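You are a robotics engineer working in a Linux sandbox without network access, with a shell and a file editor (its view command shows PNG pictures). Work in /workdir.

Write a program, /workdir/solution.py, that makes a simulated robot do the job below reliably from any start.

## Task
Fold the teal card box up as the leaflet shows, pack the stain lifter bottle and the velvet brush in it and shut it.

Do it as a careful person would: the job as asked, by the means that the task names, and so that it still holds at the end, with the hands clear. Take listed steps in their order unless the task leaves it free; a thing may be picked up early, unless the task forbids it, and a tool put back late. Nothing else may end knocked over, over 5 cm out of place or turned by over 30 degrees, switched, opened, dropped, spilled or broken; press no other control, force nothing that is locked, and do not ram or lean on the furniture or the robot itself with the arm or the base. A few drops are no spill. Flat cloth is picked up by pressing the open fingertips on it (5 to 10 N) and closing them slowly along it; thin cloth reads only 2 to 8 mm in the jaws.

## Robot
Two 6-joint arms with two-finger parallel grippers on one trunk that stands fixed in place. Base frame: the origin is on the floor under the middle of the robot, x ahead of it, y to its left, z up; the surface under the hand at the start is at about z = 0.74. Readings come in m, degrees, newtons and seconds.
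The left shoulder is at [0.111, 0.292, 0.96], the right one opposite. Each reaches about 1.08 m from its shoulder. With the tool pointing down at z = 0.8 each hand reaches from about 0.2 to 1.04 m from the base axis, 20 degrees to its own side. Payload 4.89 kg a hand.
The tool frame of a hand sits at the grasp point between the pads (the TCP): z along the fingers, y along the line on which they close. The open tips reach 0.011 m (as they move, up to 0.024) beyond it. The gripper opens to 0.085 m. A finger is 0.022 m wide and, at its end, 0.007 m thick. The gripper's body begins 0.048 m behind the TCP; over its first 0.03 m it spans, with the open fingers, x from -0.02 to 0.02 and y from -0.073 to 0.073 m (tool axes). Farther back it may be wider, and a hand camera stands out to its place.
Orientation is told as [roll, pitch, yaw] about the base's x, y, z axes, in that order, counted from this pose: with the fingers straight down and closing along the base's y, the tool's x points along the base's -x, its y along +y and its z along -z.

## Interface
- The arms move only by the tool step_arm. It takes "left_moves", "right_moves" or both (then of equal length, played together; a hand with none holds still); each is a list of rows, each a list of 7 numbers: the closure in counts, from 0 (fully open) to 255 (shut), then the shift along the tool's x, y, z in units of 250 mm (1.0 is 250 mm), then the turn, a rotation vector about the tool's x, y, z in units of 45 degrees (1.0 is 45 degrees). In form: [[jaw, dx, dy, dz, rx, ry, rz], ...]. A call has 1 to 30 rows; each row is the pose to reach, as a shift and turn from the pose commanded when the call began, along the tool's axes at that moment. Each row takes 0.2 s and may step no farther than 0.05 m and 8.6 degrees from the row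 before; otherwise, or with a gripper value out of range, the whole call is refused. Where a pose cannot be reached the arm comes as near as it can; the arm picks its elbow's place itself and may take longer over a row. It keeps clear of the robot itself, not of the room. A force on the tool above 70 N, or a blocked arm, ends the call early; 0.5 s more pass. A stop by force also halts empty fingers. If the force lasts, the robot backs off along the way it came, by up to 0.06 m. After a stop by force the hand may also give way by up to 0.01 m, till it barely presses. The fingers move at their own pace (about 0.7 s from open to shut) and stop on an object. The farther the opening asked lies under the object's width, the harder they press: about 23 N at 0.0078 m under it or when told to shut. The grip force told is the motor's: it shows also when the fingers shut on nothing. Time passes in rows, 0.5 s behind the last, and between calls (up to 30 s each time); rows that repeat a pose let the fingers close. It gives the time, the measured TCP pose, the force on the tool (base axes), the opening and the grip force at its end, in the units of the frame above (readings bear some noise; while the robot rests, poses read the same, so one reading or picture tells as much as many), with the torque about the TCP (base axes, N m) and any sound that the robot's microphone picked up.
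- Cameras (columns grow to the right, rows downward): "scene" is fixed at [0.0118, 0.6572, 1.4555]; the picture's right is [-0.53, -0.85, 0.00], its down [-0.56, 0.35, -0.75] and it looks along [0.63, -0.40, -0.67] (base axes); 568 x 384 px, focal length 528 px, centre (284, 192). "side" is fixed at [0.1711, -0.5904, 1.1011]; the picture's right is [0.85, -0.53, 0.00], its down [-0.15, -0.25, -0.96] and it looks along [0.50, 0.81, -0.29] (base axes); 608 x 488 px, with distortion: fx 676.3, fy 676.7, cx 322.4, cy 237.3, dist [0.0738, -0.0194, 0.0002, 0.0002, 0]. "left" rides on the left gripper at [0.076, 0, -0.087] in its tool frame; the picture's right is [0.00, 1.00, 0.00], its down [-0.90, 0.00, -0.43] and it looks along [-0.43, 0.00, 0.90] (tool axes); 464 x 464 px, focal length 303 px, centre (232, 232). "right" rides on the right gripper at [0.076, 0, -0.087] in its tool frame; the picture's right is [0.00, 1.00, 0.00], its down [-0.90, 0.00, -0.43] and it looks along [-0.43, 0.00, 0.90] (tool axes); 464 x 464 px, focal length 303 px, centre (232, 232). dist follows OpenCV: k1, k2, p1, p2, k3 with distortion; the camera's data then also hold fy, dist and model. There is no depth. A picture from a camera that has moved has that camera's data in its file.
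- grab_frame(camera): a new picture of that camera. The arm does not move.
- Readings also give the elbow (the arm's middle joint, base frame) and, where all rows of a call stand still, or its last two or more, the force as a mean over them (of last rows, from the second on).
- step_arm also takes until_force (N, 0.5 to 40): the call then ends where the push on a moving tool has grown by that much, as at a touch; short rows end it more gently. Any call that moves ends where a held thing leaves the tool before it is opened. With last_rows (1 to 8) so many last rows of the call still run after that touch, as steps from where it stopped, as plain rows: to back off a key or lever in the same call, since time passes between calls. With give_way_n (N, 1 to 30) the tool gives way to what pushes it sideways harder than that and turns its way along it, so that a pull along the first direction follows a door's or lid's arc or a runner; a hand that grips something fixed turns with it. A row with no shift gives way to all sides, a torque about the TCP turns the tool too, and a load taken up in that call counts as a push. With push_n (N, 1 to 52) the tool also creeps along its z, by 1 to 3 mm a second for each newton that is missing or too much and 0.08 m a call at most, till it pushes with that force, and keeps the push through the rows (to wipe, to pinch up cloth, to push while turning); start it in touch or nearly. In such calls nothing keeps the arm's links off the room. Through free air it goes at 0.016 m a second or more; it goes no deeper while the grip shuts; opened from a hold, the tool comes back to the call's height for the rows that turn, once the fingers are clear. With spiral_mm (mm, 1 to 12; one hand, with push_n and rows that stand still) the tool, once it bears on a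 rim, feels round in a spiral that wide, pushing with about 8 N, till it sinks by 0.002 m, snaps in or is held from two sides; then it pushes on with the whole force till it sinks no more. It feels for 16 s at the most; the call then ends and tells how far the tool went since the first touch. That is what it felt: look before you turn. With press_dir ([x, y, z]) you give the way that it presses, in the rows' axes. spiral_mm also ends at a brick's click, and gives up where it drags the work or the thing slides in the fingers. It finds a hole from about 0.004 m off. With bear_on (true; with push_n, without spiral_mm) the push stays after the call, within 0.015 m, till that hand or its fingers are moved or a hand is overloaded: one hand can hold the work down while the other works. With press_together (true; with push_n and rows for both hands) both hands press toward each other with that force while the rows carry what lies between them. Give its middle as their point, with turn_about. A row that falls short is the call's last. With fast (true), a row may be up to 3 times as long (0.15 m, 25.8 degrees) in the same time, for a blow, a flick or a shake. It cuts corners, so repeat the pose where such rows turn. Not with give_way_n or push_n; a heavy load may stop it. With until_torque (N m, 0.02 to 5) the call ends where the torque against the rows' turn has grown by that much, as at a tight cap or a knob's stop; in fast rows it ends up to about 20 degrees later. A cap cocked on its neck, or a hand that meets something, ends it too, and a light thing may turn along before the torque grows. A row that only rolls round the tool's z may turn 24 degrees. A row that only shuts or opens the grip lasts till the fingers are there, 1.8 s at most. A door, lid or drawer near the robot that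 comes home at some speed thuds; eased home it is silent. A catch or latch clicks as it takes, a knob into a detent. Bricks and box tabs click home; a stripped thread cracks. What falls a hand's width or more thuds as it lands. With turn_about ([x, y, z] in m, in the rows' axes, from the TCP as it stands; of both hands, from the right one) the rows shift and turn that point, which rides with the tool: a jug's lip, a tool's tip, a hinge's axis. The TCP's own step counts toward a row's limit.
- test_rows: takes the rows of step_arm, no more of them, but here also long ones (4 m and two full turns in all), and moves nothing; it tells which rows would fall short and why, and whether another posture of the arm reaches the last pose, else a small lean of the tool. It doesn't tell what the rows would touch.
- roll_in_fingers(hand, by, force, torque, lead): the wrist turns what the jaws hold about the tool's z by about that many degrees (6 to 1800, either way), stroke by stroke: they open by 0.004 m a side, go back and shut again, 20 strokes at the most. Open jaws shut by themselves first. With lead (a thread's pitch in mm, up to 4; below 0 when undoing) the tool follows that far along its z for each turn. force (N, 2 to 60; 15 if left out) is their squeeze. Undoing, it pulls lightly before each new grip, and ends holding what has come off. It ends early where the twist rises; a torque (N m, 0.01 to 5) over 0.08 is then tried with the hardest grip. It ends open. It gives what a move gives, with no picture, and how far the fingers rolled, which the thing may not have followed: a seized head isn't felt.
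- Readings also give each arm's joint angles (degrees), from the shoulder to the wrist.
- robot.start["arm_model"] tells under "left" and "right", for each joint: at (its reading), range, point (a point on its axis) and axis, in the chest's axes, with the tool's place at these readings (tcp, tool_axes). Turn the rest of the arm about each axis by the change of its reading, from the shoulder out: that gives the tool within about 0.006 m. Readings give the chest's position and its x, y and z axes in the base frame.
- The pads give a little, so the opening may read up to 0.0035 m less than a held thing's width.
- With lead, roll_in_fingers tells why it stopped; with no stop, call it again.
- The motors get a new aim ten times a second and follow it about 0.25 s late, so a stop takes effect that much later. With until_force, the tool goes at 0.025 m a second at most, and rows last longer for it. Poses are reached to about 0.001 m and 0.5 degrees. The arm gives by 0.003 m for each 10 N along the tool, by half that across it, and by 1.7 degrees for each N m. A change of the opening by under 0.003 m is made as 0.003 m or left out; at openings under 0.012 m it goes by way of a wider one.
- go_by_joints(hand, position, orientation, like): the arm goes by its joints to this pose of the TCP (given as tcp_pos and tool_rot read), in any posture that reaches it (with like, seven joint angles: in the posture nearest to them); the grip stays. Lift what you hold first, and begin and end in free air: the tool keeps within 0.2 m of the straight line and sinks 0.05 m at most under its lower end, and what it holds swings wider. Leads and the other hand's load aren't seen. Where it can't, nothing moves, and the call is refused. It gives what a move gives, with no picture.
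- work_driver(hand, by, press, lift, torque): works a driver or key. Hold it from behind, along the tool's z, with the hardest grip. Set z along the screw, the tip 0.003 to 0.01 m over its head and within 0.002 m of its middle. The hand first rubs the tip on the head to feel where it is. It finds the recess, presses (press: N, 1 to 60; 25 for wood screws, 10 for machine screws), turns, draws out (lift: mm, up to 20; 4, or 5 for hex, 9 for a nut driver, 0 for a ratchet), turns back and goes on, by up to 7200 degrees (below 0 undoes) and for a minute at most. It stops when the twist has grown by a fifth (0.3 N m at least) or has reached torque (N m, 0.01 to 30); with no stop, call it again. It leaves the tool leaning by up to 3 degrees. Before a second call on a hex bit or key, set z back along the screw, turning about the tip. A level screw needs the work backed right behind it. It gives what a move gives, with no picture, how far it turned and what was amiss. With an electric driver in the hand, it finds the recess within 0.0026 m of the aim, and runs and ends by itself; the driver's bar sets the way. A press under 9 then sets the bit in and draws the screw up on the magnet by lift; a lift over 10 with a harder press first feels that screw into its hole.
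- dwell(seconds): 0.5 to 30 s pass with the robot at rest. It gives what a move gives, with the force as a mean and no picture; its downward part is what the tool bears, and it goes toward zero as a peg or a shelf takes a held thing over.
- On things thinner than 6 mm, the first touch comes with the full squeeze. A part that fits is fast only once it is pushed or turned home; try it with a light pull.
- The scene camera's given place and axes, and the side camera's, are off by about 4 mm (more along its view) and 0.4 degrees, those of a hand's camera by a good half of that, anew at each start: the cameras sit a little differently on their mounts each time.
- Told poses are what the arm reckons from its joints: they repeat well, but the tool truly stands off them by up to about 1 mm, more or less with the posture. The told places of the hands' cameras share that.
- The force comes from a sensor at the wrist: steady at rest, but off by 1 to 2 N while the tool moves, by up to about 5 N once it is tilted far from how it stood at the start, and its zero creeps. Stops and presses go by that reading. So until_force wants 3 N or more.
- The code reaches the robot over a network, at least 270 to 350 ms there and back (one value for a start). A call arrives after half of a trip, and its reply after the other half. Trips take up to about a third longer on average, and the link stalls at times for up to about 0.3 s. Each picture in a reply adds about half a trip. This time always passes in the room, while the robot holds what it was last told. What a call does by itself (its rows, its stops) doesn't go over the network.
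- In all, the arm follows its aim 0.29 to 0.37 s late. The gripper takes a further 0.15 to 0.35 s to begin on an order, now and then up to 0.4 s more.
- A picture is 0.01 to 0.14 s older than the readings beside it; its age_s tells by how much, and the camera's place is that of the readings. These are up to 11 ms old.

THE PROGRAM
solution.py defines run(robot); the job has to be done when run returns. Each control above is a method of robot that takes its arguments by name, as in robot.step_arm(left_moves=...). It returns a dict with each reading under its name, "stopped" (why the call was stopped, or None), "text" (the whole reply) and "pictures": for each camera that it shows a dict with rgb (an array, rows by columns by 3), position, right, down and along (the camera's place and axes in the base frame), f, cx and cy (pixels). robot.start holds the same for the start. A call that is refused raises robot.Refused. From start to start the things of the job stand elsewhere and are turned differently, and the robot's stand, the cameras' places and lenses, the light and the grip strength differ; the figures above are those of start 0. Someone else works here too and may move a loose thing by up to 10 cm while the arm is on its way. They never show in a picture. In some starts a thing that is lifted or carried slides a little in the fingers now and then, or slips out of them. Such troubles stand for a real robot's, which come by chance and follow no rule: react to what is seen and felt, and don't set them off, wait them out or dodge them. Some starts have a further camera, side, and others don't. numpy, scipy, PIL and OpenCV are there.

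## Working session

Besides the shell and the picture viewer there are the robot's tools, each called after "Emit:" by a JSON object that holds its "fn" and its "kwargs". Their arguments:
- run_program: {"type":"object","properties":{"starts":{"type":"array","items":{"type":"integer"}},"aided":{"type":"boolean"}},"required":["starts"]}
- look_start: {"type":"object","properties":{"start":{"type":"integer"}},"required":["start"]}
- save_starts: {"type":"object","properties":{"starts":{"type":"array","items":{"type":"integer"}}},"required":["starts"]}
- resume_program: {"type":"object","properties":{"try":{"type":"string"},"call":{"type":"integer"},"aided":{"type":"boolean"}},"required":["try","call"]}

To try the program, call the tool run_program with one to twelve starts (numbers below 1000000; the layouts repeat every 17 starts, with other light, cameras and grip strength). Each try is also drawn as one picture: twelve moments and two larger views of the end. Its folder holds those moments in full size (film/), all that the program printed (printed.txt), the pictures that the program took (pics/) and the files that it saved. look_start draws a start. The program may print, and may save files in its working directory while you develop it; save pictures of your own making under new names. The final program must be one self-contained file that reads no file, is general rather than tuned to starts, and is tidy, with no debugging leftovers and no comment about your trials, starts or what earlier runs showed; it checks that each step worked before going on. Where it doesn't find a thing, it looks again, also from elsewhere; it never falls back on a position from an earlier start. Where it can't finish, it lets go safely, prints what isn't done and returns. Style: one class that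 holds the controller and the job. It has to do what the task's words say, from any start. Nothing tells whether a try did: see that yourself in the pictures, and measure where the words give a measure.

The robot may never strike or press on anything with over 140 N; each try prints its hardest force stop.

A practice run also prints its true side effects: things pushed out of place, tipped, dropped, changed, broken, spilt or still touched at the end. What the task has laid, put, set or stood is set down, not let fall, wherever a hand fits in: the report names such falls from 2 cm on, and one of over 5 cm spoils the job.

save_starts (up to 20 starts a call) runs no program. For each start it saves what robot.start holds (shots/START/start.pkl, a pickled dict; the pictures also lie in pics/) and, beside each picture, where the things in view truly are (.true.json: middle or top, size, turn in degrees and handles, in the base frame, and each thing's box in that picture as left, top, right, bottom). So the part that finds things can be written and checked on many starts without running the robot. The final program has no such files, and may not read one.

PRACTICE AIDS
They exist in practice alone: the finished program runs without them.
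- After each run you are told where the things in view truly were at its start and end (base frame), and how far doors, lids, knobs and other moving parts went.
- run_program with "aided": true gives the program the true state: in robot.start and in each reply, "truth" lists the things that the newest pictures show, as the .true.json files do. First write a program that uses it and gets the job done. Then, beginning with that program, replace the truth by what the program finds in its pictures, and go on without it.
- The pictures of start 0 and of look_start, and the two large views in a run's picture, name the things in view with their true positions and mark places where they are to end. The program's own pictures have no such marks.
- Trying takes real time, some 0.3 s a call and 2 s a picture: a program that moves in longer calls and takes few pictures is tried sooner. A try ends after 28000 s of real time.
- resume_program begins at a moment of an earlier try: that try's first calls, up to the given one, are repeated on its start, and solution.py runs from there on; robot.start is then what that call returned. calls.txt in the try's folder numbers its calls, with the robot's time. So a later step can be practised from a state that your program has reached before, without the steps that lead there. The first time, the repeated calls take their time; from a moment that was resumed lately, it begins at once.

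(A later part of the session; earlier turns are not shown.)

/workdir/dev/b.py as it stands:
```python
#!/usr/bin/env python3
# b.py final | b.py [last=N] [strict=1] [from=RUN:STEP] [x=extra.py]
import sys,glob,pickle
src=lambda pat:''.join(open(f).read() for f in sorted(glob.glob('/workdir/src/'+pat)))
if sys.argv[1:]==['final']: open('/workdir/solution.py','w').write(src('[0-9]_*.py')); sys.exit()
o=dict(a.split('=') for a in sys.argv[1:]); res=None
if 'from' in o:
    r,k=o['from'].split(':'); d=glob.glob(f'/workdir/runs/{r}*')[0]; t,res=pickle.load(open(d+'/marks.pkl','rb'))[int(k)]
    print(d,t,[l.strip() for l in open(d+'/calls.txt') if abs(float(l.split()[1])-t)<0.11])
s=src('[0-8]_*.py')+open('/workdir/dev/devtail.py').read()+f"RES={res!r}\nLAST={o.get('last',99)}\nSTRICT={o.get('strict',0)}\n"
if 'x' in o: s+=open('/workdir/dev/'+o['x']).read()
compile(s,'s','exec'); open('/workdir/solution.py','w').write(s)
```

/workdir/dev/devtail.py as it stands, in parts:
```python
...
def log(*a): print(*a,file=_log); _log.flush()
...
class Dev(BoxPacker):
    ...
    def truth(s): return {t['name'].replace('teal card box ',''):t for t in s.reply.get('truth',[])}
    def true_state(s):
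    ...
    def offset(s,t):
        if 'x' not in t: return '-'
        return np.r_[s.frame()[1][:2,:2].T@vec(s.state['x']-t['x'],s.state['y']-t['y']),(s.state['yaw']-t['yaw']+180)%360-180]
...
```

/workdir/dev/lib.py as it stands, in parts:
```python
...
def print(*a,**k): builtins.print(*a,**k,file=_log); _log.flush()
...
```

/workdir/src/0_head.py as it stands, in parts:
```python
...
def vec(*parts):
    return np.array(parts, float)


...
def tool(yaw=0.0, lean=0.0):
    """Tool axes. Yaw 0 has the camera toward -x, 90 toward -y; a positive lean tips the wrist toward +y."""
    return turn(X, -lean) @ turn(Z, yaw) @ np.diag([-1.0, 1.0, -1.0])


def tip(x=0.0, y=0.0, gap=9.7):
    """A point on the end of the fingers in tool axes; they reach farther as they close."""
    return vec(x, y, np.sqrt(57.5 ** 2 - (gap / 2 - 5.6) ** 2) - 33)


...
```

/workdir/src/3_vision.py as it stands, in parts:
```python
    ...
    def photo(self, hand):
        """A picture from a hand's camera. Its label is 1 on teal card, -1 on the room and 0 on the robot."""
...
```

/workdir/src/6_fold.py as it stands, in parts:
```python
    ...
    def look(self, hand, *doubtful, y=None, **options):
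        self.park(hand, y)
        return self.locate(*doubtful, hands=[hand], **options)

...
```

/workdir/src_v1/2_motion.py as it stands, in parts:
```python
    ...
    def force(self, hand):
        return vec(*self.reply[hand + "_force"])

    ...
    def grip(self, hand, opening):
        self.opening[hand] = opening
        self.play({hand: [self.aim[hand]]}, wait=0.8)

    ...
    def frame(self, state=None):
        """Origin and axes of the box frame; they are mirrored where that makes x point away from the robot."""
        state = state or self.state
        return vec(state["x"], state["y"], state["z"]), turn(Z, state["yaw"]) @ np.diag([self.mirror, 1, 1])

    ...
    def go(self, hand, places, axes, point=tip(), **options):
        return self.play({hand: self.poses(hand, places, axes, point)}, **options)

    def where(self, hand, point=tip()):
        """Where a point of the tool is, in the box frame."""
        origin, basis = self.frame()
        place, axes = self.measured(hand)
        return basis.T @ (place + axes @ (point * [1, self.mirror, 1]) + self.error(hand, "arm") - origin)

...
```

View /workdir/runs/046_start0/film.png

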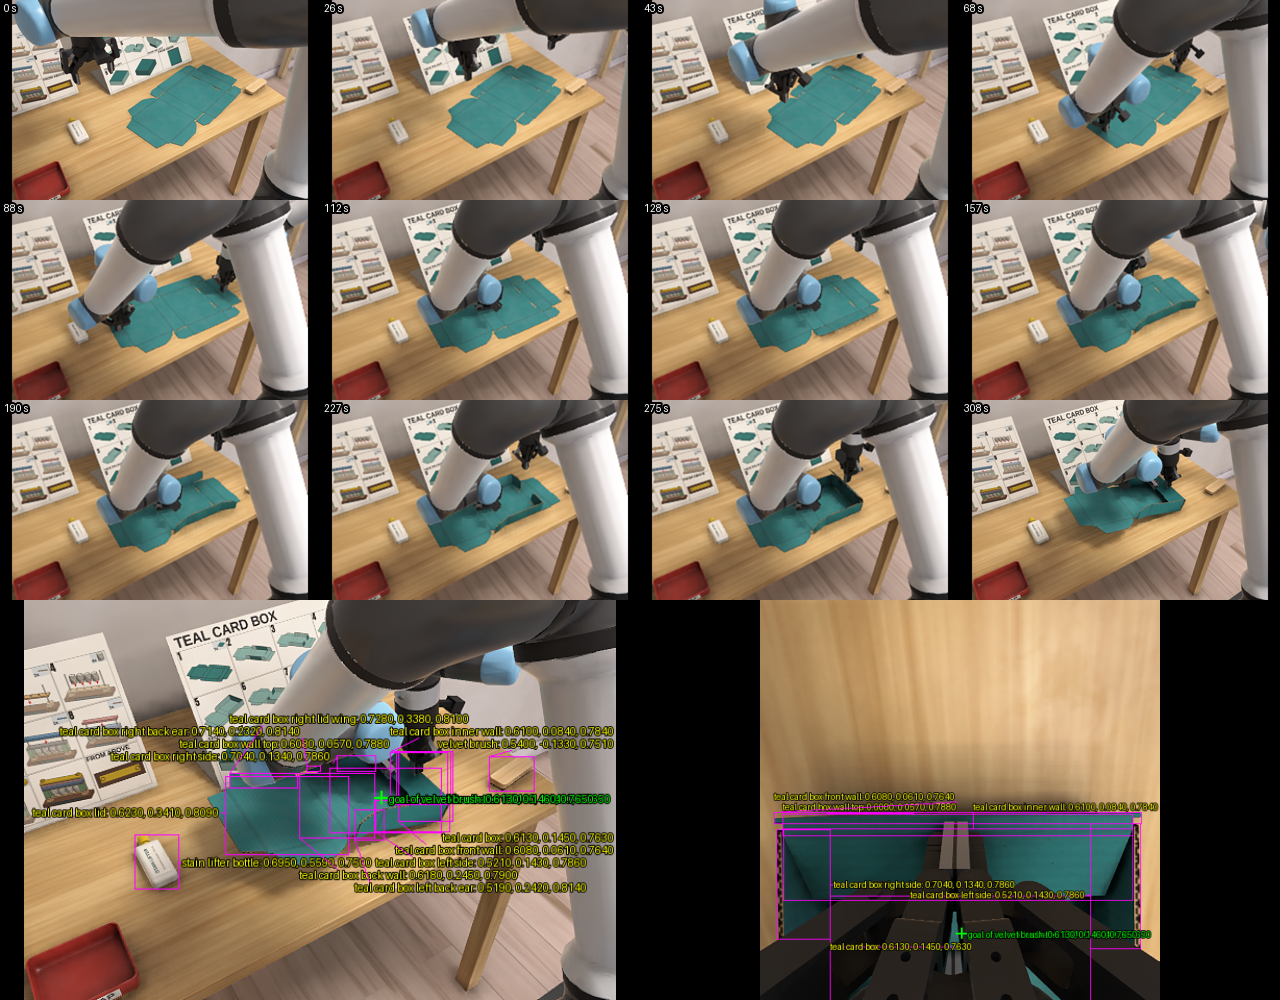

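```bash
cd /workdir && python3 -c "
import cv2
a=cv2.imread('runs/046_start0/film/11_308s.png'); print(a.shape)
h,w=a.shape[:2]
cv2.imwrite('dev/a.png',cv2.resize(a[:int(h*.75),int(w*.25):int(w*.9)],None,fx=2.6*568/w,fy=2.6*568/w,interpolation=cv2.INTER_CUBIC))"; cat runs/046_start0/printed.txt | tail -5
```

```text
(400, 640, 3)
EXC stopped in row 4 (left hand): the force on the tool passed its limit at 70 N (the readings are from after the stop) (hand on the other arm); the commanded pose is now the measured one
```

View /workdir/dev/a.png

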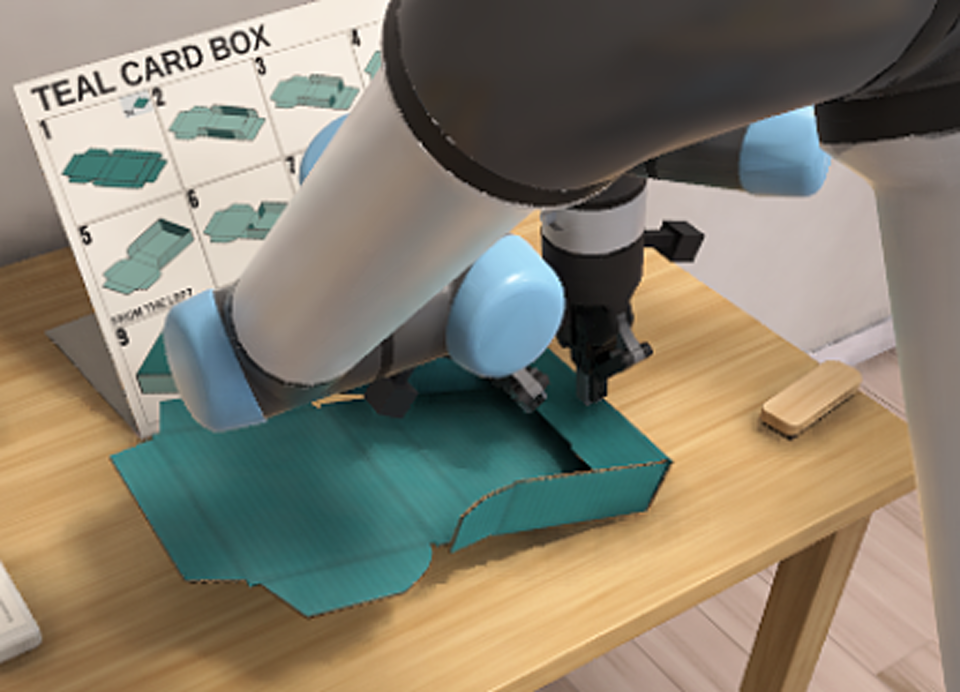

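```bash
cd /workdir && cat > dev/x2.py <<'EOF'
class E(Dev):
    def run(s):
        hand, axes, lead = s.fore, tool(90), tip(-11)
        s.look(hand)
        s.go(hand, [(0, -160, 130), (0, -160, 85), (0, -149, 52)], axes, lead, free=True)
        s.go(hand, [(0, -128, 52), (0, -117, 56), (0, -105, 61), (0, -89, 66), (0, -72, 66.5)], axes, lead, pace=8)
        s.go(hand,[(0, -67, 62), (0, -64, 57), (0, -63, 52), (0, -62, 44)],axes,lead,pace=2)
        ax=tool(-90,45); b=s.aft
        s.go(b,[(0,50,30)],tool(0,35),tip(0,7),pace=10)
        s.go(b,[(0,30,90),(0,-35,85)],ax,lead,free=True)
        for p in [(-36,78),(-36,70),(-36,62),(-38,50),(-43,38),(-50,26),(-60,19),(-68,17),(-74,17),(-80,17)]:
            s.go(b,[(0,*p)],ax,lead,pace=4); log('   F',s.where(hand),s.frame()[1].T@s.force(hand),s.offset(s.true_state()),'T',1000*s.frame()[1].T@vec(*s.reply[b+'_torque']), s.truth().get('back wall',{}).get('pivot'))
            if np.linalg.norm(s.force(b))>35: break
        s.photo(b)
        s.go(b,[(0,-40,30),(0,0,90)],ax,lead,pace=15)
        s.go(hand,[(0,-64,90)],axes,lead,pace=10)
CLASS=E
EOF
python3 dev/b.py from=044_start0:5 x=x2.py
```

```text
/workdir/runs/044_start0 279.5 ['114 279.5 s step_arm']
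```

Emit:
{"fn": "resume_program", "kwargs": {"try": "044_start0", "call": 114, "aided": true}}

```text
start 0: the program ran to its end; ended at 321 s after 20 calls; force stops 0; side effects: none; picture: runs/047_start0/film.png
truly, at the start (base frame, m): teal card box middle [0.65, 0.086, 0.741], turned 17.0 degrees; stain lifter bottle middle [0.695, 0.559, 0.75], turned 1.0 degrees; teal card box inside top [0.65, 0.088, 0.743], turned 17.0 degrees; velvet brush middle [0.54, -0.133, 0.751], turned -81.0 degrees; teal card box lid flap middle [0.564, 0.368, 0.741], turned to 0.0 degrees (shut 90.0, open 0.0); teal card box left front ear middle [0.571, -0.048, 0.741], turned to -0.0 degrees (shut 90.0, open 0.0); teal card box right lid wing middle [0.691, 0.312, 0.741], turned to 0.0 degrees (shut 90.0, open 0.0); teal card box lid middle [0.591, 0.278, 0.741], turned to 0.0 degrees (shut 90.0, open 0.0); scrap tray middle [0.535, 0.715, 0.755], turned -90.0 degrees; teal card box inner wall middle [0.696, -0.065, 0.741], turned to 0.0 degrees (shut 90.0, open 0.0); teal card box wall top middle [0.689, -0.039, 0.741], turned to -0.0 degrees (shut 90.0, open 0.0); teal card box left side middle [0.54, 0.052, 0.741], turned to 0.0 degrees (shut 90.0, open 0.0); teal card box front wall middle [0.681, -0.013, 0.741], turned to -0.0 degrees (shut 90.0, open 0.0); screw button middle [0.655, 0.857, 0.935], turned -90.0 degrees; teal card box left lid wing middle [0.49, 0.25, 0.741], turned to 0.0 degrees (shut 90.0, open 0.0); teal card box right back ear middle [0.731, 0.218, 0.741], turned to 0.0 degrees (shut 90.0, open 0.0)
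truly, at the end (base frame, m): teal card box middle [0.61, 0.118, 0.741], turned -2.0 degrees; stain lifter bottle middle [0.695, 0.559, 0.75], turned 1.0 degrees; teal card box inside top [0.61, 0.12, 0.743], turned -2.0 degrees; velvet brush middle [0.54, -0.133, 0.751], turned -81.0 degrees; teal card box inner wall middle [0.607, 0.031, 0.801], turned to 33.0 degrees (shut 90.0, open 0.0); teal card box wall top middle [0.606, 0.011, 0.783], turned to 55.0 degrees (shut 90.0, open 0.0); teal card box back wall middle [0.613, 0.221, 0.741], turned to -0.0 degrees (shut 90.0, open 0.0); teal card box front wall middle [0.606, 0.025, 0.761], turned to 52.8 degrees (shut 90.0, open 0.0); teal card box left front ear middle [0.543, 0.044, 0.768], turned to 88.1 degrees (shut 90.0, open 0.0); teal card box right front ear middle [0.672, 0.039, 0.768], turned to 87.4 degrees (shut 90.0, open 0.0); teal card box right back ear middle [0.712, 0.217, 0.765], turned to -10.6 degrees (shut 90.0, open 0.0); teal card box left back ear middle [0.513, 0.223, 0.765], turned to -14.9 degrees (shut 90.0, open 0.0); teal card box left side middle [0.516, 0.121, 0.766], turned to 85.6 degrees (shut 90.0, open 0.0); teal card box right side middle [0.703, 0.115, 0.766], turned to 84.3 degrees (shut 90.0, open 0.0); teal card box lid middle [0.617, 0.319, 0.741], turned to 0.0 degrees (shut 90.0, open 0.0); teal card box right lid wing middle [0.722, 0.319, 0.742], turned to 0.1 degrees (shut 90.0, open 0.0)
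truly, parts that move: teal card box lid flap turns from 90 (shut) to 0 (open) degrees: 0 at the start, 0 to 0 on the way, 0 at the end; teal card box left front ear turns from 90 (shut) to 0 (open) degrees: -0 at the start, -0 to 111.7 on the way, 88.1 at the end; teal card box right lid wing turns from 90 (shut) to 0 (open) degrees: 0 at the start, 0 to 0.1 on the way, 0.1 at the end; teal card box lid turns from 90 (shut) to 0 (open) degrees: 0 at the start, -0.6 to 0 on the way, 0 at the end; teal card box inner wall turns from 90 (shut) to 0 (open) degrees: 0 at the start, 0 to 62.8 on the way, 33 at the end; teal card box wall top turns from 90 (shut) to 0 (open) degrees: -0 at the start, -0 to 96.3 on the way, 55 at the end; teal card box left side turns from 90 (shut) to 0 (open) degrees: 0 at the start, 0 to 90 on the way, 85.6 at the end; teal card box front wall turns from 90 (shut) to 0 (open) degrees: -0 at the start, -0 to 91.7 on the way, 52.8 at the end
```

```bash
cd /workdir && cut -c1-140 $(dev/L)/log.txt | tail -70
```

```text
   281.0 F [  0.1 -51.7 205.2] f[ 0.1 -0.6 -0.3]   
L0 err [-0.5  2.2 -0.2] [[141, 147]]   0.2s
   284.2 F [   0.  -160.    52.2] f[0.7 0.5 0.7]   
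   287.8 F [  0.9 -84.2  67.2] f[ 1.6 -4.4  1.4] fw=91 wt=7 iw=30 nfe=93 ffe=92  
   291.9 F [  0.9 -71.7  53.8] f[-4.1 -1.  18.6] wt=54 iw=35 nfe=112 ffe=106  
   294.1 B [ 0.  44.2 33.8] f[ 1.  -0.  -0.6] wt=57 iw=33 nfe=110  
   298.3 B [ -0.5 -27.4  76.9] f[ 1.4 -0.4 -0.4] wt=59 iw=31 nfe=109  
   299.8 B [ -0.3 -28.1  69.8] f[ 1.1 -0.1 -0.2]   
   F [  1.3 -71.5  53.3] [-4.4 -1.2 19.5] [-0.8  2.2 -0.3] T [  16.2   71.  -120. ] [0.615, 0.228, 0.741]
   301.2 B [ -0.4 -28.9  61.8] f[ 1.3  0.3 -0.4] wt=60  
   F [  1.4 -71.5  53.3] [-4.7 -1.3 19.6] [-0.8  2.2 -0.3] T [ -45.4   97.7 -140. ] [0.615, 0.228, 0.741]
   302.7 B [ -0.3 -28.   53.9] f[ 1.1 -0.2 -0.2] iw=30 nfe=107  
   F [  1.4 -71.5  53.3] [-4.1 -0.9 19.6] [-0.8  2.2 -0.3] T [   6.2   70.4 -110. ] [0.615, 0.228, 0.741]
   304.6 B [  0.9 -29.2  45.1] f[-0.6  3.1  9.4] wt=54 iw=45 nfe=105 ffe=104  
   F [  1.4 -72.   53.5] [-3.9 -2.1 20.3] [-1.3  2.1 -0.3] T [ -86.9  125.5 -170. ] [0.616, 0.228, 0.741]
   306.4 B [  0.4 -35.   30.2] f[2.1 1.5 0.5] wt=77 iw=42 ns=88 nfe=93 fs=88 ffe=93  
   F [  1.6 -71.7  51.6] [-3.1 -0.5 15.2] [-1.3  2.1 -0.3] T [  24.   111.5 -140. ] [0.616, 0.228, 0.741]
   308.3 B [ -0.  -42.1  18.6] f[1.8 0.5 1.1] fw=89 wt=92 ns=89 nfe=91 fs=89 ffe=91  
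   F [  1.8 -71.7  50.1] [-2.4  0.2 13.3] [-1.3  2.1 -0.3] T [ -35.9  108.2 -150. ] [0.616, 0.228, 0.741]
   310.1 B [  0.3 -50.6  11. ] f[2.1 4.  0.2] wt=96 iw=56 nfe=90 ffe=90  
   F [  1.8 -72.2  49.9] [-1.9 -1.  12.8] [-1.3  2.1 -0.3] T [ -48.1  147.6 -160. ] [0.616, 0.228, 0.742]
   311.8 B [  0.9 -56.4  10.2] f[1.7 8.5 3.9] iw=63  
   F [  2.  -72.5  50.1] [-1.1 -2.1 13.3] [-1.4  3.6 -0.3] T [  13.5  120.9 -150. ] [0.616, 0.226, 0.742]
   313.2 B [  0.8 -62.   10.6] f[ 0.8 12.3  5.7]   
   F [  2.8 -73.5  49.6] [ 0.4 -3.9 12.9] [-0.4  8.9 -1.3] T [ -55.3   97.1 -140. ] [0.613, 0.221, 0.741]
   314.7 B [  0.3 -71.2  10.2] f[1.7 2.4 3.8] fw=88 wt=91 iw=50  
   F [  1.5 -73.   43.1] [0.7 0.2 0.2] [-0.9 32.2 -0.9] T [ -85.8  105.5 -130. ] [0.613, 0.198, 0.741]
   317.9 B [ 0.3  8.  81.8] f[ 0.9 -0.5 -0.3] fw=80 wt=75 iw=41 nfe=89 ffe=89  
   320.9 F [ -0.  -74.3  90.5] f[0.7 0.5 0. ] fw=53 wt=55 iw=33 ns=86 fs=84 ffe=87  
```

```bash
cd /workdir && cat > dev/x2.py <<'EOF'
class E(Dev):
    def run(s):
        hand, axes, lead = s.fore, tool(90,-25), tip(-11)
        s.look(hand)
        s.go(hand, [(0, -160, 130), (0, -160, 85), (0, -149, 52)], axes, lead, free=True)
        s.go(hand, [(0, -128, 52), (0, -117, 56), (0, -105, 61), (0, -89, 66), (0, -72, 67)], axes, lead, pace=8)
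        for p in [(0, -68, 62), (0, -66, 56), (0, -66, 51), (0, -66, 46)]: s.go(hand,[p],axes,lead,pace=2)
        ax=tool(-90,38); b=s.aft
        s.go(b,[(0,50,30)],tool(0,35),tip(0,7),pace=10)
        s.go(b,[(0,30,100),(0,-48,100)],ax,lead,free=True)
        for p in [(-48,80),(-46,65),(-44,52),(-44,40),(-50,29),(-59,22),(-67,20),(-73,20),(-79,20)]:
            s.go(b,[(0,*p)],ax,lead,pace=4); log('   F',s.where(hand),s.frame()[1].T@s.force(hand),s.offset(s.true_state()), s.truth().get('back wall',{}).get('pivot'))
            if np.linalg.norm(s.force(b))>35: break
        s.go(hand,[(0,-76,42)],tool(90,-12),pace=2)
        s.go(hand,[(0,-74,42)],tool(90),pace=2)
        s.go(hand,[(0,-74,37)],tool(90),pace=2)
        s.go(b,[(0,-40,30),(0,0,90)],ax,lead,pace=15)
        s.go(hand,[(0,-74,90)],tool(90),pace=10)
CLASS=E
EOF
python3 dev/b.py from=044_start0:5 x=x2.py
```

```text
/workdir/runs/044_start0 279.5 ['114 279.5 s step_arm']
```

Emit:
{"fn": "resume_program", "kwargs": {"try": "044_start0", "call": 114, "aided": true}}

```text
start 0: the program ran to its end; ended at 329 s after 24 calls; force stops 0; side effects: none; picture: runs/048_start0/film.png
truly, at the start (base frame, m): teal card box middle [0.65, 0.086, 0.741], turned 17.0 degrees; stain lifter bottle middle [0.695, 0.559, 0.75], turned 1.0 degrees; teal card box inside top [0.65, 0.088, 0.743], turned 17.0 degrees; velvet brush middle [0.54, -0.133, 0.751], turned -81.0 degrees; teal card box lid flap middle [0.564, 0.368, 0.741], turned to 0.0 degrees (shut 90.0, open 0.0); teal card box left front ear middle [0.571, -0.048, 0.741], turned to -0.0 degrees (shut 90.0, open 0.0); teal card box right lid wing middle [0.691, 0.312, 0.741], turned to 0.0 degrees (shut 90.0, open 0.0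); teal card box lid middle [0.591, 0.278, 0.741], turned to 0.0 degrees (shut 90.0, open 0.0); scrap tray middle [0.535, 0.715, 0.755], turned -90.0 degrees; teal card box inner wall middle [0.696, -0.065, 0.741], turned to 0.0 degrees (shut 90.0, open 0.0); teal card box wall top middle [0.689, -0.039, 0.741], turned to -0.0 degrees (shut 90.0, open 0.0); teal card box left side middle [0.54, 0.052, 0.741], turned to 0.0 degrees (shut 90.0, open 0.0); teal card box front wall middle [0.681, -0.013, 0.741], turned to -0.0 degrees (shut 90.0, open 0.0); screw button middle [0.655, 0.857, 0.935], turned -90.0 degrees; teal card box left lid wing middle [0.49, 0.25, 0.741], turned to 0.0 degrees (shut 90.0, open 0.0); teal card box right back ear middle [0.731, 0.218, 0.741], turned to 0.0 degrees (shut 90.0, open 0.0)
truly, at the end (base frame, m): teal card box middle [0.611, 0.14, 0.741], turned -2.0 degrees; stain lifter bottle middle [0.695, 0.559, 0.75], turned 1.0 degrees; teal card box inside top [0.611, 0.142, 0.743], turned -2.0 degrees; velvet brush middle [0.54, -0.133, 0.751], turned -81.0 degrees; teal card box inner wall middle [0.608, 0.054, 0.8], turned to 37.1 degrees (shut 90.0, open 0.0); teal card box wall top middle [0.608, 0.034, 0.783], turned to 55.9 degrees (shut 90.0, open 0.0); teal card box front wall middle [0.608, 0.047, 0.761], turned to 53.2 degrees (shut 90.0, open 0.0); teal card box left front ear middle [0.544, 0.066, 0.768], turned to 89.8 degrees (shut 90.0, open 0.0); teal card box right front ear middle [0.673, 0.063, 0.768], turned to 89.7 degrees (shut 90.0, open 0.0); teal card box back wall middle [0.614, 0.244, 0.741], turned to 0.0 degrees (shut 90.0, open 0.0); teal card box left side middle [0.517, 0.143, 0.766], turned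 to 85.6 degrees (shut 90.0, open 0.0); teal card box right side middle [0.705, 0.138, 0.766], turned to 84.3 degrees (shut 90.0, open 0.0); teal card box right back ear middle [0.712, 0.24, 0.765], turned to -10.6 degrees (shut 90.0, open 0.0); teal card box left back ear middle [0.513, 0.245, 0.765], turned to -14.9 degrees (shut 90.0, open 0.0); teal card box lid middle [0.616, 0.342, 0.741], turned to -0.0 degrees (shut 90.0, open 0.0); teal card box left lid wing middle [0.511, 0.348, 0.742], turned to 0.1 degrees (shut 90.0, open 0.0)
truly, parts that move: teal card box lid flap turns from 90 (shut) to 0 (open) degrees: 0 at the start, 0 to 0 on the way, 0 at the end; teal card box left front ear turns from 90 (shut) to 0 (open) degrees: -0 at the start, -0 to 114.9 on the way, 89.8 at the end; teal card box right lid wing turns from 90 (shut) to 0 (open) degrees: 0 at the start, 0 to 0.1 on the way, 0.1 at the end; teal card box lid turns from 90 (shut) to 0 (open) degrees: 0 at the start, -0.6 to 0 on the way, -0 at the end; teal card box inner wall turns from 90 (shut) to 0 (open) degrees: 0 at the start, 0 to 66 on the way, 37.1 at the end; teal card box wall top turns from 90 (shut) to 0 (open) degrees: -0 at the start, -0 to 96.5 on the way, 55.9 at the end; teal card box left side turns from 90 (shut) to 0 (open) degrees: 0 at the start, 0 to 90 on the way, 85.6 at the end; teal card box front wall turns from 90 (shut) to 0 (open) degrees: -0 at the start, -0 to 92.1 on the way, 53.2 at the end
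```

```bash
cd /workdir && cut -c1-140 $(dev/L)/log.txt | tail -70
```

```text
   281.0 F [  0.1 -51.7 205.2] f[ 0.1 -0.6 -0.3]   
L0 err [-0.5  2.2 -0.2] [[141, 147]]   0.1s
   284.1 F [   0.6 -159.    47.8] f[ 1.7  1.7 -0.2]   
   287.8 F [  0.3 -83.5  62.7] f[ 2.5 -3.6  0.5] fw=91 wt=6 iw=29 nfe=91 ffe=91  
   289.6 F [  0.3 -79.1  60.1] f[ 0.6 -4.1  5.3] wt=11 iw=39 nfe=105 ffe=101  
   291.5 F [  0.4 -76.4  57.6] f[-1.4 -4.5 13.2] fw=92 wt=16 iw=47 nfe=110 ffe=106  
   293.2 F [  0.5 -75.7  57.2] f[-2.6 -4.3 22.6] wt=19 iw=45 nfe=115 ffe=108  
   294.8 F [  0.5 -75.   57. ] f[-3.4 -2.8 30.2] wt=23 iw=41 ns=84  
   298.0 B [ 0.3 44.7 33.8] f[ 1.  -0.2 -0.6] wt=29 iw=36  
   301.8 B [  0. -40.  92.] f[ 1.1 -0.2  0.1] wt=33 iw=32 nfe=112  
   304.0 B [  0.1 -38.6  74.1] f[0.2 1.9 0.8] wt=41 iw=29 nfe=104 ffe=102  
   F [  1.  -73.7  55.9] [-3.2 -1.1 30.5] [-1.   2.2 -0.4] [0.615, 0.228, 0.742]
   305.8 B [ -0.1 -36.2  58.8] f[0.5 1.6 1.4] wt=60 nfe=96 ffe=97  
   F [  1.3 -74.4  53.6] [-2.1  0.1 25.7] [-1.   2.2 -0.4] [0.615, 0.228, 0.742]
   307.6 B [  0.2 -34.6  46.1] f[1.1 0.2 2.9] wt=62 iw=40 fs=86  
   F [  1.5 -74.5  53.3] [-1.8  0.6 25.5] [-1.3  2.1 -0.3] [0.616, 0.228, 0.741]
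   309.3 B [  0.5 -34.6  34. ] f[1.7 0.5 2.6] fw=91 wt=68 iw=47 ns=87 nfe=95 fs=87 ffe=95  
   F [  1.5 -74.2  53.1] [-1.6  1.3 25. ] [-1.3  2.1 -0.3] [0.616, 0.228, 0.741]
   311.3 B [  0.5 -40.6  23.1] f[2.6 2.  2.2] fw=90 wt=83 ns=88 nfe=92 fs=88 ffe=92  
   F [  1.9 -75.   52.9] [-1.6 -0.9 24.5] [-1.3  2.1 -0.3] [0.616, 0.228, 0.742]
   313.0 B [  0.1 -49.2  16.2] f[1.8 5.  0.8] fw=88 wt=96 iw=51 ns=90 nfe=90 fs=90 ffe=90  
   F [  1.7 -75.8  52.6] [-1.9 -2.9 23.8] [-1.3  2.1 -0.3] [0.616, 0.228, 0.742]
   314.6 B [ -0.  -55.1  13.7] f[1.2 8.6 0.3] iw=62  
   F [  1.7 -75.8  52.6] [-1.5 -3.4 24.4] [-1.3  2.6 -0.3] [0.616, 0.227, 0.743]
   316.1 B [  0.4 -57.1  13.7] f[ 0.5 19.4  1.1]   
   F [  2.3 -77.6  52.3] [-0.3 -7.9 24.9] [-1.1  3.9 -0.6] [0.615, 0.226, 0.743]
   317.7 B [  0.8 -60.7  13.8] f[ 0.6 26.5  1.5] wt=95 iw=64  
   F [  3.1 -80.2  52.5] [  0.5 -14.2  25.6] [-1.3  7.1 -1.4] [0.614, 0.223, 0.741]
   319.5 F [  3.3 -80.1  51. ] f[ -0.1 -16.7  21.2] iw=65  
   321.4 F [  2.3 -75.2  49.8] f[ 1.7 -7.8 16.7] wt=94  
   323.0 F [  2.3 -75.2  49.5] f[-1.8 -9.6 28.6]   
   325.6 B [ 0.2  9.1 82.5] f[ 1.1 -0.5 -0.6] wt=96 iw=63  
   328.9 F [ -0.4 -73.1  90.1] f[1.  0.7 0.2] fw=53 wt=56 iw=37 ns=86 fs=84  
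```

```bash
cd /workdir && cat > dev/x2.py <<'EOF'
class E(Dev):
    def run(s):
        hand, axes, g = s.fore, tool(0,-8), 36
        inner=tip(0,g/2,g)
        s.look(hand)
        s.opening[hand]=g
        s.go(hand, [(0, -170, 130), (0, -170, 85), (0, -156, 52)], axes, inner, free=True)
        s.go(hand, [(0, -135, 52), (0, -124, 56), (0, -112, 61), (0, -96, 66), (0, -79, 67)], axes, inner, pace=8)
        for p in [(-69,64),(-59,60),(-50,55),(-48,49),(-48,42),(-48,34),(-48,25),(-48,15)]:
            s.go(hand,[(0,*p)],axes,inner,pace=4); log('    ',s.where(hand,inner),s.where(hand,inner*[1,-1,1]),s.offset(s.true_state()))
            if np.linalg.norm(s.force(hand))>45: return
        for p in [(-50,6),(-58,6),(-64,6)]:
            s.go(hand,[(0,*p)],tool(),inner,pace=4); log('    ',s.where(hand,inner),s.offset(s.true_state()))
        s.go(hand,[(0,-76,6.5)],tool(),pace=4)
        s.grip(hand,0)
        s.go(hand,[(0,-80,6.5)],tool(),pace=4)
        s.go(hand,[(0,-76,6.5)],tool(),pace=4)
        s.grip(hand,22)
        s.go(hand,[(0,-76,70)],tool(),pace=15)
        s.grip(hand,0)
        s.go(hand,[(0,-75,56)],tool(),free=True)
        s.go(hand,[(0,-75,37)],tool(),pace=1.5,wait=1)
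        s.go(hand,[(0,-74,90)],tool(),pace=10)
CLASS=E
EOF
python3 dev/b.py from=044_start0:5 x=x2.py
```

```text
/workdir/runs/044_start0 279.5 ['114 279.5 s step_arm']
```

Emit:
{"fn": "resume_program", "kwargs": {"try": "044_start0", "call": 114, "aided": true}}

```text
start 0: the program ran to its end; ended at 304 s after 12 calls; force stops 0; side effects: care box is still touched; care box inner is still touched; picture: runs/049_start0/film.png
truly, at the start (base frame, m): teal card box middle [0.65, 0.086, 0.741], turned 17.0 degrees; stain lifter bottle middle [0.695, 0.559, 0.75], turned 1.0 degrees; teal card box inside top [0.65, 0.088, 0.743], turned 17.0 degrees; velvet brush middle [0.54, -0.133, 0.751], turned -81.0 degrees; teal card box lid flap middle [0.564, 0.368, 0.741], turned to 0.0 degrees (shut 90.0, open 0.0); teal card box left front ear middle [0.571, -0.048, 0.741], turned to -0.0 degrees (shut 90.0, open 0.0); teal card box right lid wing middle [0.691, 0.312, 0.741], turned to 0.0 degrees (shut 90.0, open 0.0); teal card box lid middle [0.591, 0.278, 0.741], turned to 0.0 degrees (shut 90.0, open 0.0); scrap tray middle [0.535, 0.715, 0.755], turned -90.0 degrees; teal card box inner wall middle [0.696, -0.065, 0.741], turned to 0.0 degrees (shut 90.0, open 0.0); teal card box wall top middle [0.689, -0.039, 0.741], turned to -0.0 degrees (shut 90.0, open 0.0); teal card box left side middle [0.54, 0.052, 0.741], turned to 0.0 degrees (shut 90.0, open 0.0); teal card box front wall middle [0.681, -0.013, 0.741], turned to -0.0 degrees (shut 90.0, open 0.0); screw button middle [0.655, 0.857, 0.935], turned -90.0 degrees; teal card box left lid wing middle [0.49, 0.25, 0.741], turned to 0.0 degrees (shut 90.0, open 0.0);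 teal card box right back ear middle [0.731, 0.218, 0.741], turned to 0.0 degrees (shut 90.0, open 0.0)
truly, at the end (base frame, m): teal card box middle [0.611, 0.149, 0.741], turned -3.0 degrees; stain lifter bottle middle [0.695, 0.559, 0.75], turned 1.0 degrees; teal card box inside top [0.611, 0.15, 0.743], turned -3.0 degrees; velvet brush middle [0.54, -0.133, 0.751], turned -81.0 degrees; teal card box wall top middle [0.607, 0.071, 0.793], turned to 13.4 degrees (shut 90.0, open 0.0); teal card box front wall middle [0.607, 0.07, 0.766], turned to 90.8 degrees (shut 90.0, open 0.0); teal card box inner wall middle [0.609, 0.095, 0.8], turned to 65.3 degrees (shut 90.0, open 0.0); teal card box back wall middle [0.617, 0.252, 0.742], turned to 0.5 degrees (shut 90.0, open 0.0); teal card box right front ear middle [0.673, 0.072, 0.769], turned to 93.9 degrees (shut 90.0, open 0.0); teal card box left front ear middle [0.543, 0.079, 0.768], turned to 94.7 degrees (shut 90.0, open 0.0); teal card box right back ear middle [0.716, 0.246, 0.765], turned to -10.6 degrees (shut 90.0, open 0.0); teal card box left back ear middle [0.516, 0.255, 0.765], turned to -15.0 degrees (shut 90.0, open 0.0); teal card box left side middle [0.518, 0.153, 0.766], turned to 84.5 degrees (shut 90.0, open 0.0); teal card box right side middle [0.705, 0.144, 0.766], turned to 83.7 degrees (shut 90.0, open 0.0); teal card box lid middle [0.622, 0.35, 0.742], turned to -0.6 degrees (shut 90.0, open 0.0); teal card box left lid wing middle [0.517, 0.358, 0.742], turned to 0.1 degrees (shut 90.0, open 0.0)
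truly, parts that move: teal card box lid flap turns from 90 (shut) to 0 (open) degrees: 0 at the start, 0 to 0 on the way, 0 at the end; teal card box left front ear turns from 90 (shut) to 0 (open) degrees: -0 at the start, -0 to 106.1 on the way, 94.7 at the end; teal card box right lid wing turns from 90 (shut) to 0 (open) degrees: 0 at the start, 0 to 0.1 on the way, 0.1 at the end; teal card box lid turns from 90 (shut) to 0 (open) degrees: 0 at the start, -0.6 to 0 on the way, -0.6 at the end; teal card box inner wall turns from 90 (shut) to 0 (open) degrees: 0 at the start, 0 to 65.4 on the way, 65.3 at the end; teal card box wall top turns from 90 (shut) to 0 (open) degrees: -0 at the start, -0 to 13.4 on the way, 13.4 at the end; teal card box left side turns from 90 (shut) to 0 (open) degrees: 0 at the start, 0 to 85.6 on the way, 84.5 at the end; teal card box front wall turns from 90 (shut) to 0 (open) degrees: -0 at the start, -0 to 91.5 on the way, 90.8 at the end
EXC stopped in row 3 (right hand): the held thing left the tool; the commanded pose is now the measured one
```

```bash
cd /workdir && cut -c1-140 $(dev/L)/log.txt | tail -70
```

```text
   281.0 F [  0.1 -51.8 205.2] f[ 0.2 -0.9 -0.1]   
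L0 err [-0.5  2.2 -0.2] [[141, 147]]   0.1s
   285.9 F [   0.6 -173.3   48.1] f[0.6 0.6 0. ] g36   
   289.5 F [ -0.2 -97.   63.4] f[-0.7 -2.5  0.7] g36 fw=90 wt=5 iw=29  
   291.2 F [ -0.  -88.1  61.1] f[ 0.8 -3.1  1.7] g37 wt=9 iw=36  
     [ -0.1 -70.4  65. ] [  -0.  -106.1   59.9] [-0.6  2.7 -0.2]
   293.6 F [  0.2 -77.3  57.3] f[ 1.6 -2.4  3.9] g39 wt=11 iw=40 nfe=97 ffe=96  
     [  0.2 -59.6  61.1] [  0.2 -95.3  56.2] [-0.6  2.7 -0.2]
   295.3 F [  0.3 -69.1  52.2] f[ 0.2 -3.2  2.7] g40 wt=12 iw=42 nfe=103 ffe=100  
     [  0.3 -51.4  56. ] [  0.3 -87.1  51.1] [-0.6  2.7 -0.2]
   296.7 F [  0.3 -65.9  47.6] f[-0.1 -1.9  5.7] g42 iw=47  
     [  0.3 -48.3  51.4] [  0.3 -83.9  46.5] [-0.6  2.7 -0.2]
   299.0 F [  0.4 -66.6  41.1] f[-0.2 -2.8  7.2] g42 iw=48  
     [  0.4 -49.   45. ] [  0.5 -84.6  39.9] [-0.6  2.7 -0.2]
   300.4 F [  0.8 -66.6  35.2] f[ 1.2 -3.9 10.3] g44 nfe=106 ffe=103  
     [  0.7 -49.   39.1] [  0.8 -84.6  34. ] [-0.6  2.7 -0.2]
   302.1 F [  0.7 -65.6  25.3] f[ 1.  -0.3  7.5] g49 iw=58 nfe=97 ffe=96  
     [  0.6 -48.   29.2] [  0.7 -83.6  24. ] [-0.6  2.7 -0.2]
   304.0 F [  1.  -65.2  16.1] f[-0.7 -1.   5.5] g54 wt=13 iw=65 nfe=95 ffe=94  stopped in row 3 (right hand): the held thing left the tool;
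nner,pace=4); log('    ',s.where(hand,inner),s.where(hand,inner*[1,-1,1]),s.offset(s.true_state()))
    ~~~~^^^^^^^^^^^^^^^^^^^^^^^^^^^^^^^^^
  File "solution.py", line 262, in go
    return self.play({hand: self.poses(hand, places, axes, point)}, **options)
           ~~~~~~~~~^^^^^^^^^^^^^^^^^^^^^^^^^^^^^^^^^^^^^^^^^^^^^^^^^^^^^^^^^^
  File "solution.py", line 1116, in play
    try: return super().play(tracks,*a,**k)
                ~~~~~~~~~~~~^^^^^^^^^^^^^^^
  File "solution.py", line 223, in play
    raise RuntimeError(short.group(0) if short else self.reply["stopped"])
RuntimeError: stopped in row 3 (right hand): the held thing left the tool; the commanded pose is now the measured one
```

```bash
cd /workdir && cat > dev/x2.py <<'EOF'
class E(Dev):
    def run(s):
        hand, axes, lead, trail = s.fore, tool(90), tip(-11), tip(11)
        s.look(hand)
        s.go(hand, [(0, -160, 130), (0, -160, 85), (0, -149, 52)], axes, lead, free=True)
        s.go(hand, [(0, -128, 52), (0, -117, 56), (0, -105, 61), (0, -89, 66), (0, -72, 66.5)], axes, lead, pace=8)
        for p in [(-87,62),(-80,57),(-72,53),(-64,50),(-57,46),(-51,41),(-47,35),(-46,28),(-49,20),(-55,12)]:
            s.go(hand,[(0,*p)],axes,trail,pace=4); log('    ',s.where(hand,trail),s.offset(s.true_state()))
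            if np.linalg.norm(s.force(hand))>45: return
        for p in [(-62,9),(-70,8),(-77,8),(-83,8)]:
            s.go(hand,[(0,*p)],tool(90,10),trail,pace=4); log('    ',s.where(hand,trail),s.offset(s.true_state()))
        s.go(hand, [(0, -55, 11), (0, -50, 80)], [tool(90, 10), axes], trail, pace=12)
        s.go(hand, [(0, -74, 80), (0, -74, 56)], axes, free=True)
        s.go(hand, [(0, -74, 36)], axes, pace=1.5, wait=2)
        s.go(hand, [(0, -74, 85)], axes, pace=15)
CLASS=E
EOF
python3 dev/b.py from=044_start0:5 x=x2.py
```

```text
/workdir/runs/044_start0 279.5 ['114 279.5 s step_arm']
```

Emit:
{"fn": "resume_program", "kwargs": {"try": "044_start0", "call": 114, "aided": true}}

```text
start 0: the program ran to its end; ended at 323 s after 22 calls; force stops 0; side effects: care box is still touched; picture: runs/050_start0/film.png
truly, at the start (base frame, m): teal card box middle [0.65, 0.086, 0.741], turned 17.0 degrees; stain lifter bottle middle [0.695, 0.559, 0.75], turned 1.0 degrees; teal card box inside top [0.65, 0.088, 0.743], turned 17.0 degrees; velvet brush middle [0.54, -0.133, 0.751], turned -81.0 degrees; teal card box lid flap middle [0.564, 0.368, 0.741], turned to 0.0 degrees (shut 90.0, open 0.0); teal card box left front ear middle [0.571, -0.048, 0.741], turned to -0.0 degrees (shut 90.0, open 0.0); teal card box right lid wing middle [0.691, 0.312, 0.741], turned to 0.0 degrees (shut 90.0, open 0.0); teal card box lid middle [0.591, 0.278, 0.741], turned to 0.0 degrees (shut 90.0, open 0.0); scrap tray middle [0.535, 0.715, 0.755], turned -90.0 degrees; teal card box inner wall middle [0.696, -0.065, 0.741], turned to 0.0 degrees (shut 90.0, open 0.0); teal card box wall top middle [0.689, -0.039, 0.741], turned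 to -0.0 degrees (shut 90.0, open 0.0); teal card box left side middle [0.54, 0.052, 0.741], turned to 0.0 degrees (shut 90.0, open 0.0); teal card box front wall middle [0.681, -0.013, 0.741], turned to -0.0 degrees (shut 90.0, open 0.0); screw button middle [0.655, 0.857, 0.935], turned -90.0 degrees; teal card box left lid wing middle [0.49, 0.25, 0.741], turned to 0.0 degrees (shut 90.0, open 0.0); teal card box right back ear middle [0.731, 0.218, 0.741], turned to 0.0 degrees (shut 90.0, open 0.0)
truly, at the end (base frame, m): teal card box middle [0.611, 0.148, 0.741], turned -3.0 degrees; stain lifter bottle middle [0.695, 0.559, 0.75], turned 1.0 degrees; teal card box inside top [0.611, 0.15, 0.743], turned -3.0 degrees; velvet brush middle [0.54, -0.133, 0.751], turned -81.0 degrees; teal card box back wall middle [0.616, 0.252, 0.742], turned to 0.6 degrees (shut 90.0, open 0.0); teal card box wall top middle [0.605, 0.037, 0.773], turned to 135.7 degrees (shut 90.0, open 0.0); teal card box inner wall middle [0.607, 0.058, 0.758], turned to 42.8 degrees (shut 90.0, open 0.0); teal card box front wall middle [0.606, 0.051, 0.758], turned to 41.4 degrees (shut 90.0, open 0.0); teal card box left front ear middle [0.535, 0.088, 0.773], turned to 113.6 degrees (shut 90.0, open 0.0); teal card box right front ear middle [0.682, 0.079, 0.774], turned to 109.9 degrees (shut 90.0, open 0.0); teal card box left back ear middle [0.511, 0.255, 0.762], turned to -14.1 degrees (shut 90.0, open 0.0); teal card box right back ear middle [0.721, 0.245, 0.762], turned to -10.6 degrees (shut 90.0, open 0.0); teal card box left side middle [0.512, 0.153, 0.764], turned to 72.0 degrees (shut 90.0, open 0.0); teal card box right side middle [0.711, 0.143, 0.764], turned to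 69.3 degrees (shut 90.0, open 0.0); teal card box lid middle [0.621, 0.349, 0.742], turned to -0.6 degrees (shut 90.0, open 0.0); teal card box left lid wing middle [0.516, 0.358, 0.742], turned to 0.1 degrees (shut 90.0, open 0.0)
truly, parts that move: teal card box lid flap turns from 90 (shut) to 0 (open) degrees: 0 at the start, 0 to 0 on the way, 0 at the end; teal card box left front ear turns from 90 (shut) to 0 (open) degrees: -0 at the start, -0 to 170.8 on the way, 113.6 at the end; teal card box right lid wing turns from 90 (shut) to 0 (open) degrees: 0 at the start, 0 to 0.1 on the way, 0.1 at the end; teal card box lid turns from 90 (shut) to 0 (open) degrees: 0 at the start, -0.6 to 0 on the way, -0.6 at the end; teal card box inner wall turns from 90 (shut) to 0 (open) degrees: 0 at the start, 0 to 45.6 on the way, 42.8 at the end; teal card box wall top turns from 90 (shut) to 0 (open) degrees: -0 at the start, -0 to 135.7 on the way, 135.7 at the end; teal card box left side turns from 90 (shut) to 0 (open) degrees: 0 at the start, 0 to 85.6 on the way, 72 at the end; teal card box front wall turns from 90 (shut) to 0 (open) degrees: -0 at the start, -0 to 104.5 on the way, 41.4 at the end
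```

```bash
cd /workdir && cut -c1-140 $(dev/L)/log.txt | tail -70
```

```text
   281.0 F [  0.1 -51.7 205.2] f[ 0.1 -0.6 -0.3]   
L0 err [-0.5  2.2 -0.2] [[141, 147]]   0.2s
   284.2 F [   0.  -160.    52.2] f[0.7 0.5 0.7]   
   287.8 F [  0.6 -84.   67.5] f[ 0.3 -4.5  1.3] fw=91 wt=7 iw=30 nfe=93 ffe=92  
   289.4 F [  0.7 -77.6  64. ] f[-0.7 -6.3  4.6] fw=93 wt=13 iw=41 ns=83 nfe=117 ffe=118  
     [  0.7 -88.6  64. ] [-0.5  2.2 -0.2]
   291.1 F [  1.  -69.3  60.7] f[-1.5 -4.3  7.9] fw=100 wt=15 iw=44 ns=73 nfe=134 fs=76 ffe=147  
     [  1.  -80.3  60.7] [-0.5  2.2 -0.2]
   292.7 F [  1.3 -61.3  56.7] f[ 0.1 -4.7  6.6] fw=103 wt=24 nfe=150 fs=72 ffe=149  
     [  1.3 -72.3  56.7] [-0.5  2.2 -0.2]
   294.4 F [  1.3 -53.9  54.7] f[ 0.8 -5.1  8. ] wt=28 iw=46 ns=72 nfe=152 fs=70 ffe=147  
     [  1.3 -64.9  54.7] [-0.5  2.2 -0.2]
   296.0 F [  2.2 -47.6  54.2] f[-1.5 -8.9 16.2] fw=104 nfe=153 ffe=149  
     [  2.2 -58.6  54.2] [-0.5  2.2 -0.2]
   297.5 F [  3.1 -42.6  53.8] f[ -2.5 -13.7  24.7] wt=32 iw=43 fs=72 ffe=151  
     [  3.1 -53.6  53.8] [-0.5  2.2 -0.2]
   299.0 F [  3.6 -40.2  53.3] f[ -3.4 -19.4  36.1] wt=34 iw=41 ffe=153  
     [  3.6 -51.2  53.4] [-0.5  2.2 -0.2]
   300.4 F [  0.8 -33.3  30.5] f[1.1 1.8 4.5] fw=103 wt=77 iw=45 nfe=170 fs=70 ffe=169  
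     [  0.8 -44.3  30.5] [-0.5  2.2 -0.2]
   302.0 F [  0.6 -36.6  23.3] f[0.5 2.2 4.3] wt=89 ffe=171  
     [  0.6 -47.6  23.2] [-0.5  2.2 -0.2]
   303.7 F [  0.9 -42.4  14.1] f[1.  2.6 2.5] fw=91 wt=106 iw=43 nfe=168 ffe=167  
     [  1.  -53.4  14. ] [-0.5  2.2 -0.2]
   305.2 F [  0.6 -50.1   8.8] f[0.7 1.  3.4] fw=77 wt=117 nfe=162 ffe=161  
     [  0.6 -61.   10.6] [-0.5  2.2 -0.2]
   306.8 F [  0.9 -58.9   6.6] f[0.5 2.6 2.4] fw=63 wt=127 nfe=151 ffe=150  
     [  0.9 -69.7   8.4] [-0.5  2.2 -0.2]
   308.3 F [  0.3 -65.1   7.3] f[-0.5  4.4  1.5] fw=44 wt=132 nfe=135 ffe=132  
     [  0.3 -75.9   9.1] [-0.5  2.2 -0.2]
   309.7 F [  1.1 -70.5   7.4] f[-1.5  4.2  3.1] fw=39 wt=136 nfe=111 ffe=107  
     [  1.1 -81.4   9.3] [-0.5  2.2 -0.2]
   312.5 F [  0.7 -38.9  80.1] f[ 0.2  0.1 -0.4] fw=40 nfe=112 ffe=108  
   314.9 F [  0.6 -73.8  56.1] f[0.7 1.  0.5]   
   320.8 F [ -0.7 -73.5  36.1] f[1.4 0.3 0.5] fw=41 nfe=114 ffe=110  
   322.6 F [ -0.5 -73.8  85. ] f[0.7 0.2 0.3]   
```

```bash
cd /workdir && cat > dev/x2.py <<'EOF'
class E(Dev):
    def run(s):
        hand, axes, lead = s.fore, tool(90,-25), tip(-11)
        s.look(hand)
        def note(): log('     F',s.where(hand,lead),s.frame()[1].T@s.force(hand),s.offset(s.true_state()), s.truth().get('back wall',{}).get('pivot'))
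        s.go(hand, [(0, -160, 130), (0, -160, 85), (0, -149, 52)], axes, lead, free=True)
        s.go(hand, [(0, -128, 52), (0, -117, 56), (0, -105, 61), (0, -89, 66), (0, -74, 67)], axes, lead, pace=8)
        s.go(hand, [(0, -70, 62), (0, -68, 56), (0, -68, 49)],axes,lead,pace=2)
        ax=tool(-90,35); b=s.aft
        s.go(b,[(0,50,30)],tool(0,35),tip(0,7),pace=10)
        s.go(b,[(0,30,105),(0,-48,105)],ax,lead,free=True)
        for p in [(-46,80),(-43,65),(-41,52),(-42,40),(-48,28),(-55,19),(-58,15),(-58,4)]:
            s.go(b,[(0,*p)],ax,lead,pace=4); note()
            if np.linalg.norm(s.force(b))>45: return
        s.go(hand,[(0,-72,62),(0,-92,58),(0,-88,28),(0,-80,28)],axes,lead,pace=8); note()
        for p in [(-58,17.5),(-66,17.5),(-74,17.5),(-82,17.5),(-90,17.5)]:
            s.go(b,[(0,*p)],ax,lead,pace=4); note()
        s.go(b,[(0,-50,20),(0,0,90)],ax,lead,pace=15); note()
        s.go(hand,[(0,-90,28),(0,-90,70)],axes,lead,pace=10)
        s.go(hand,[(0,-74,56)],tool(90),free=True)
        s.go(hand,[(0,-74,36)],tool(90),pace=1.5,wait=1)
        s.go(hand,[(0,-74,90)],tool(90),pace=10)
CLASS=E
EOF
python3 dev/b.py from=044_start0:5 x=x2.py
```

```text
/workdir/runs/044_start0 279.5 ['114 279.5 s step_arm']
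```

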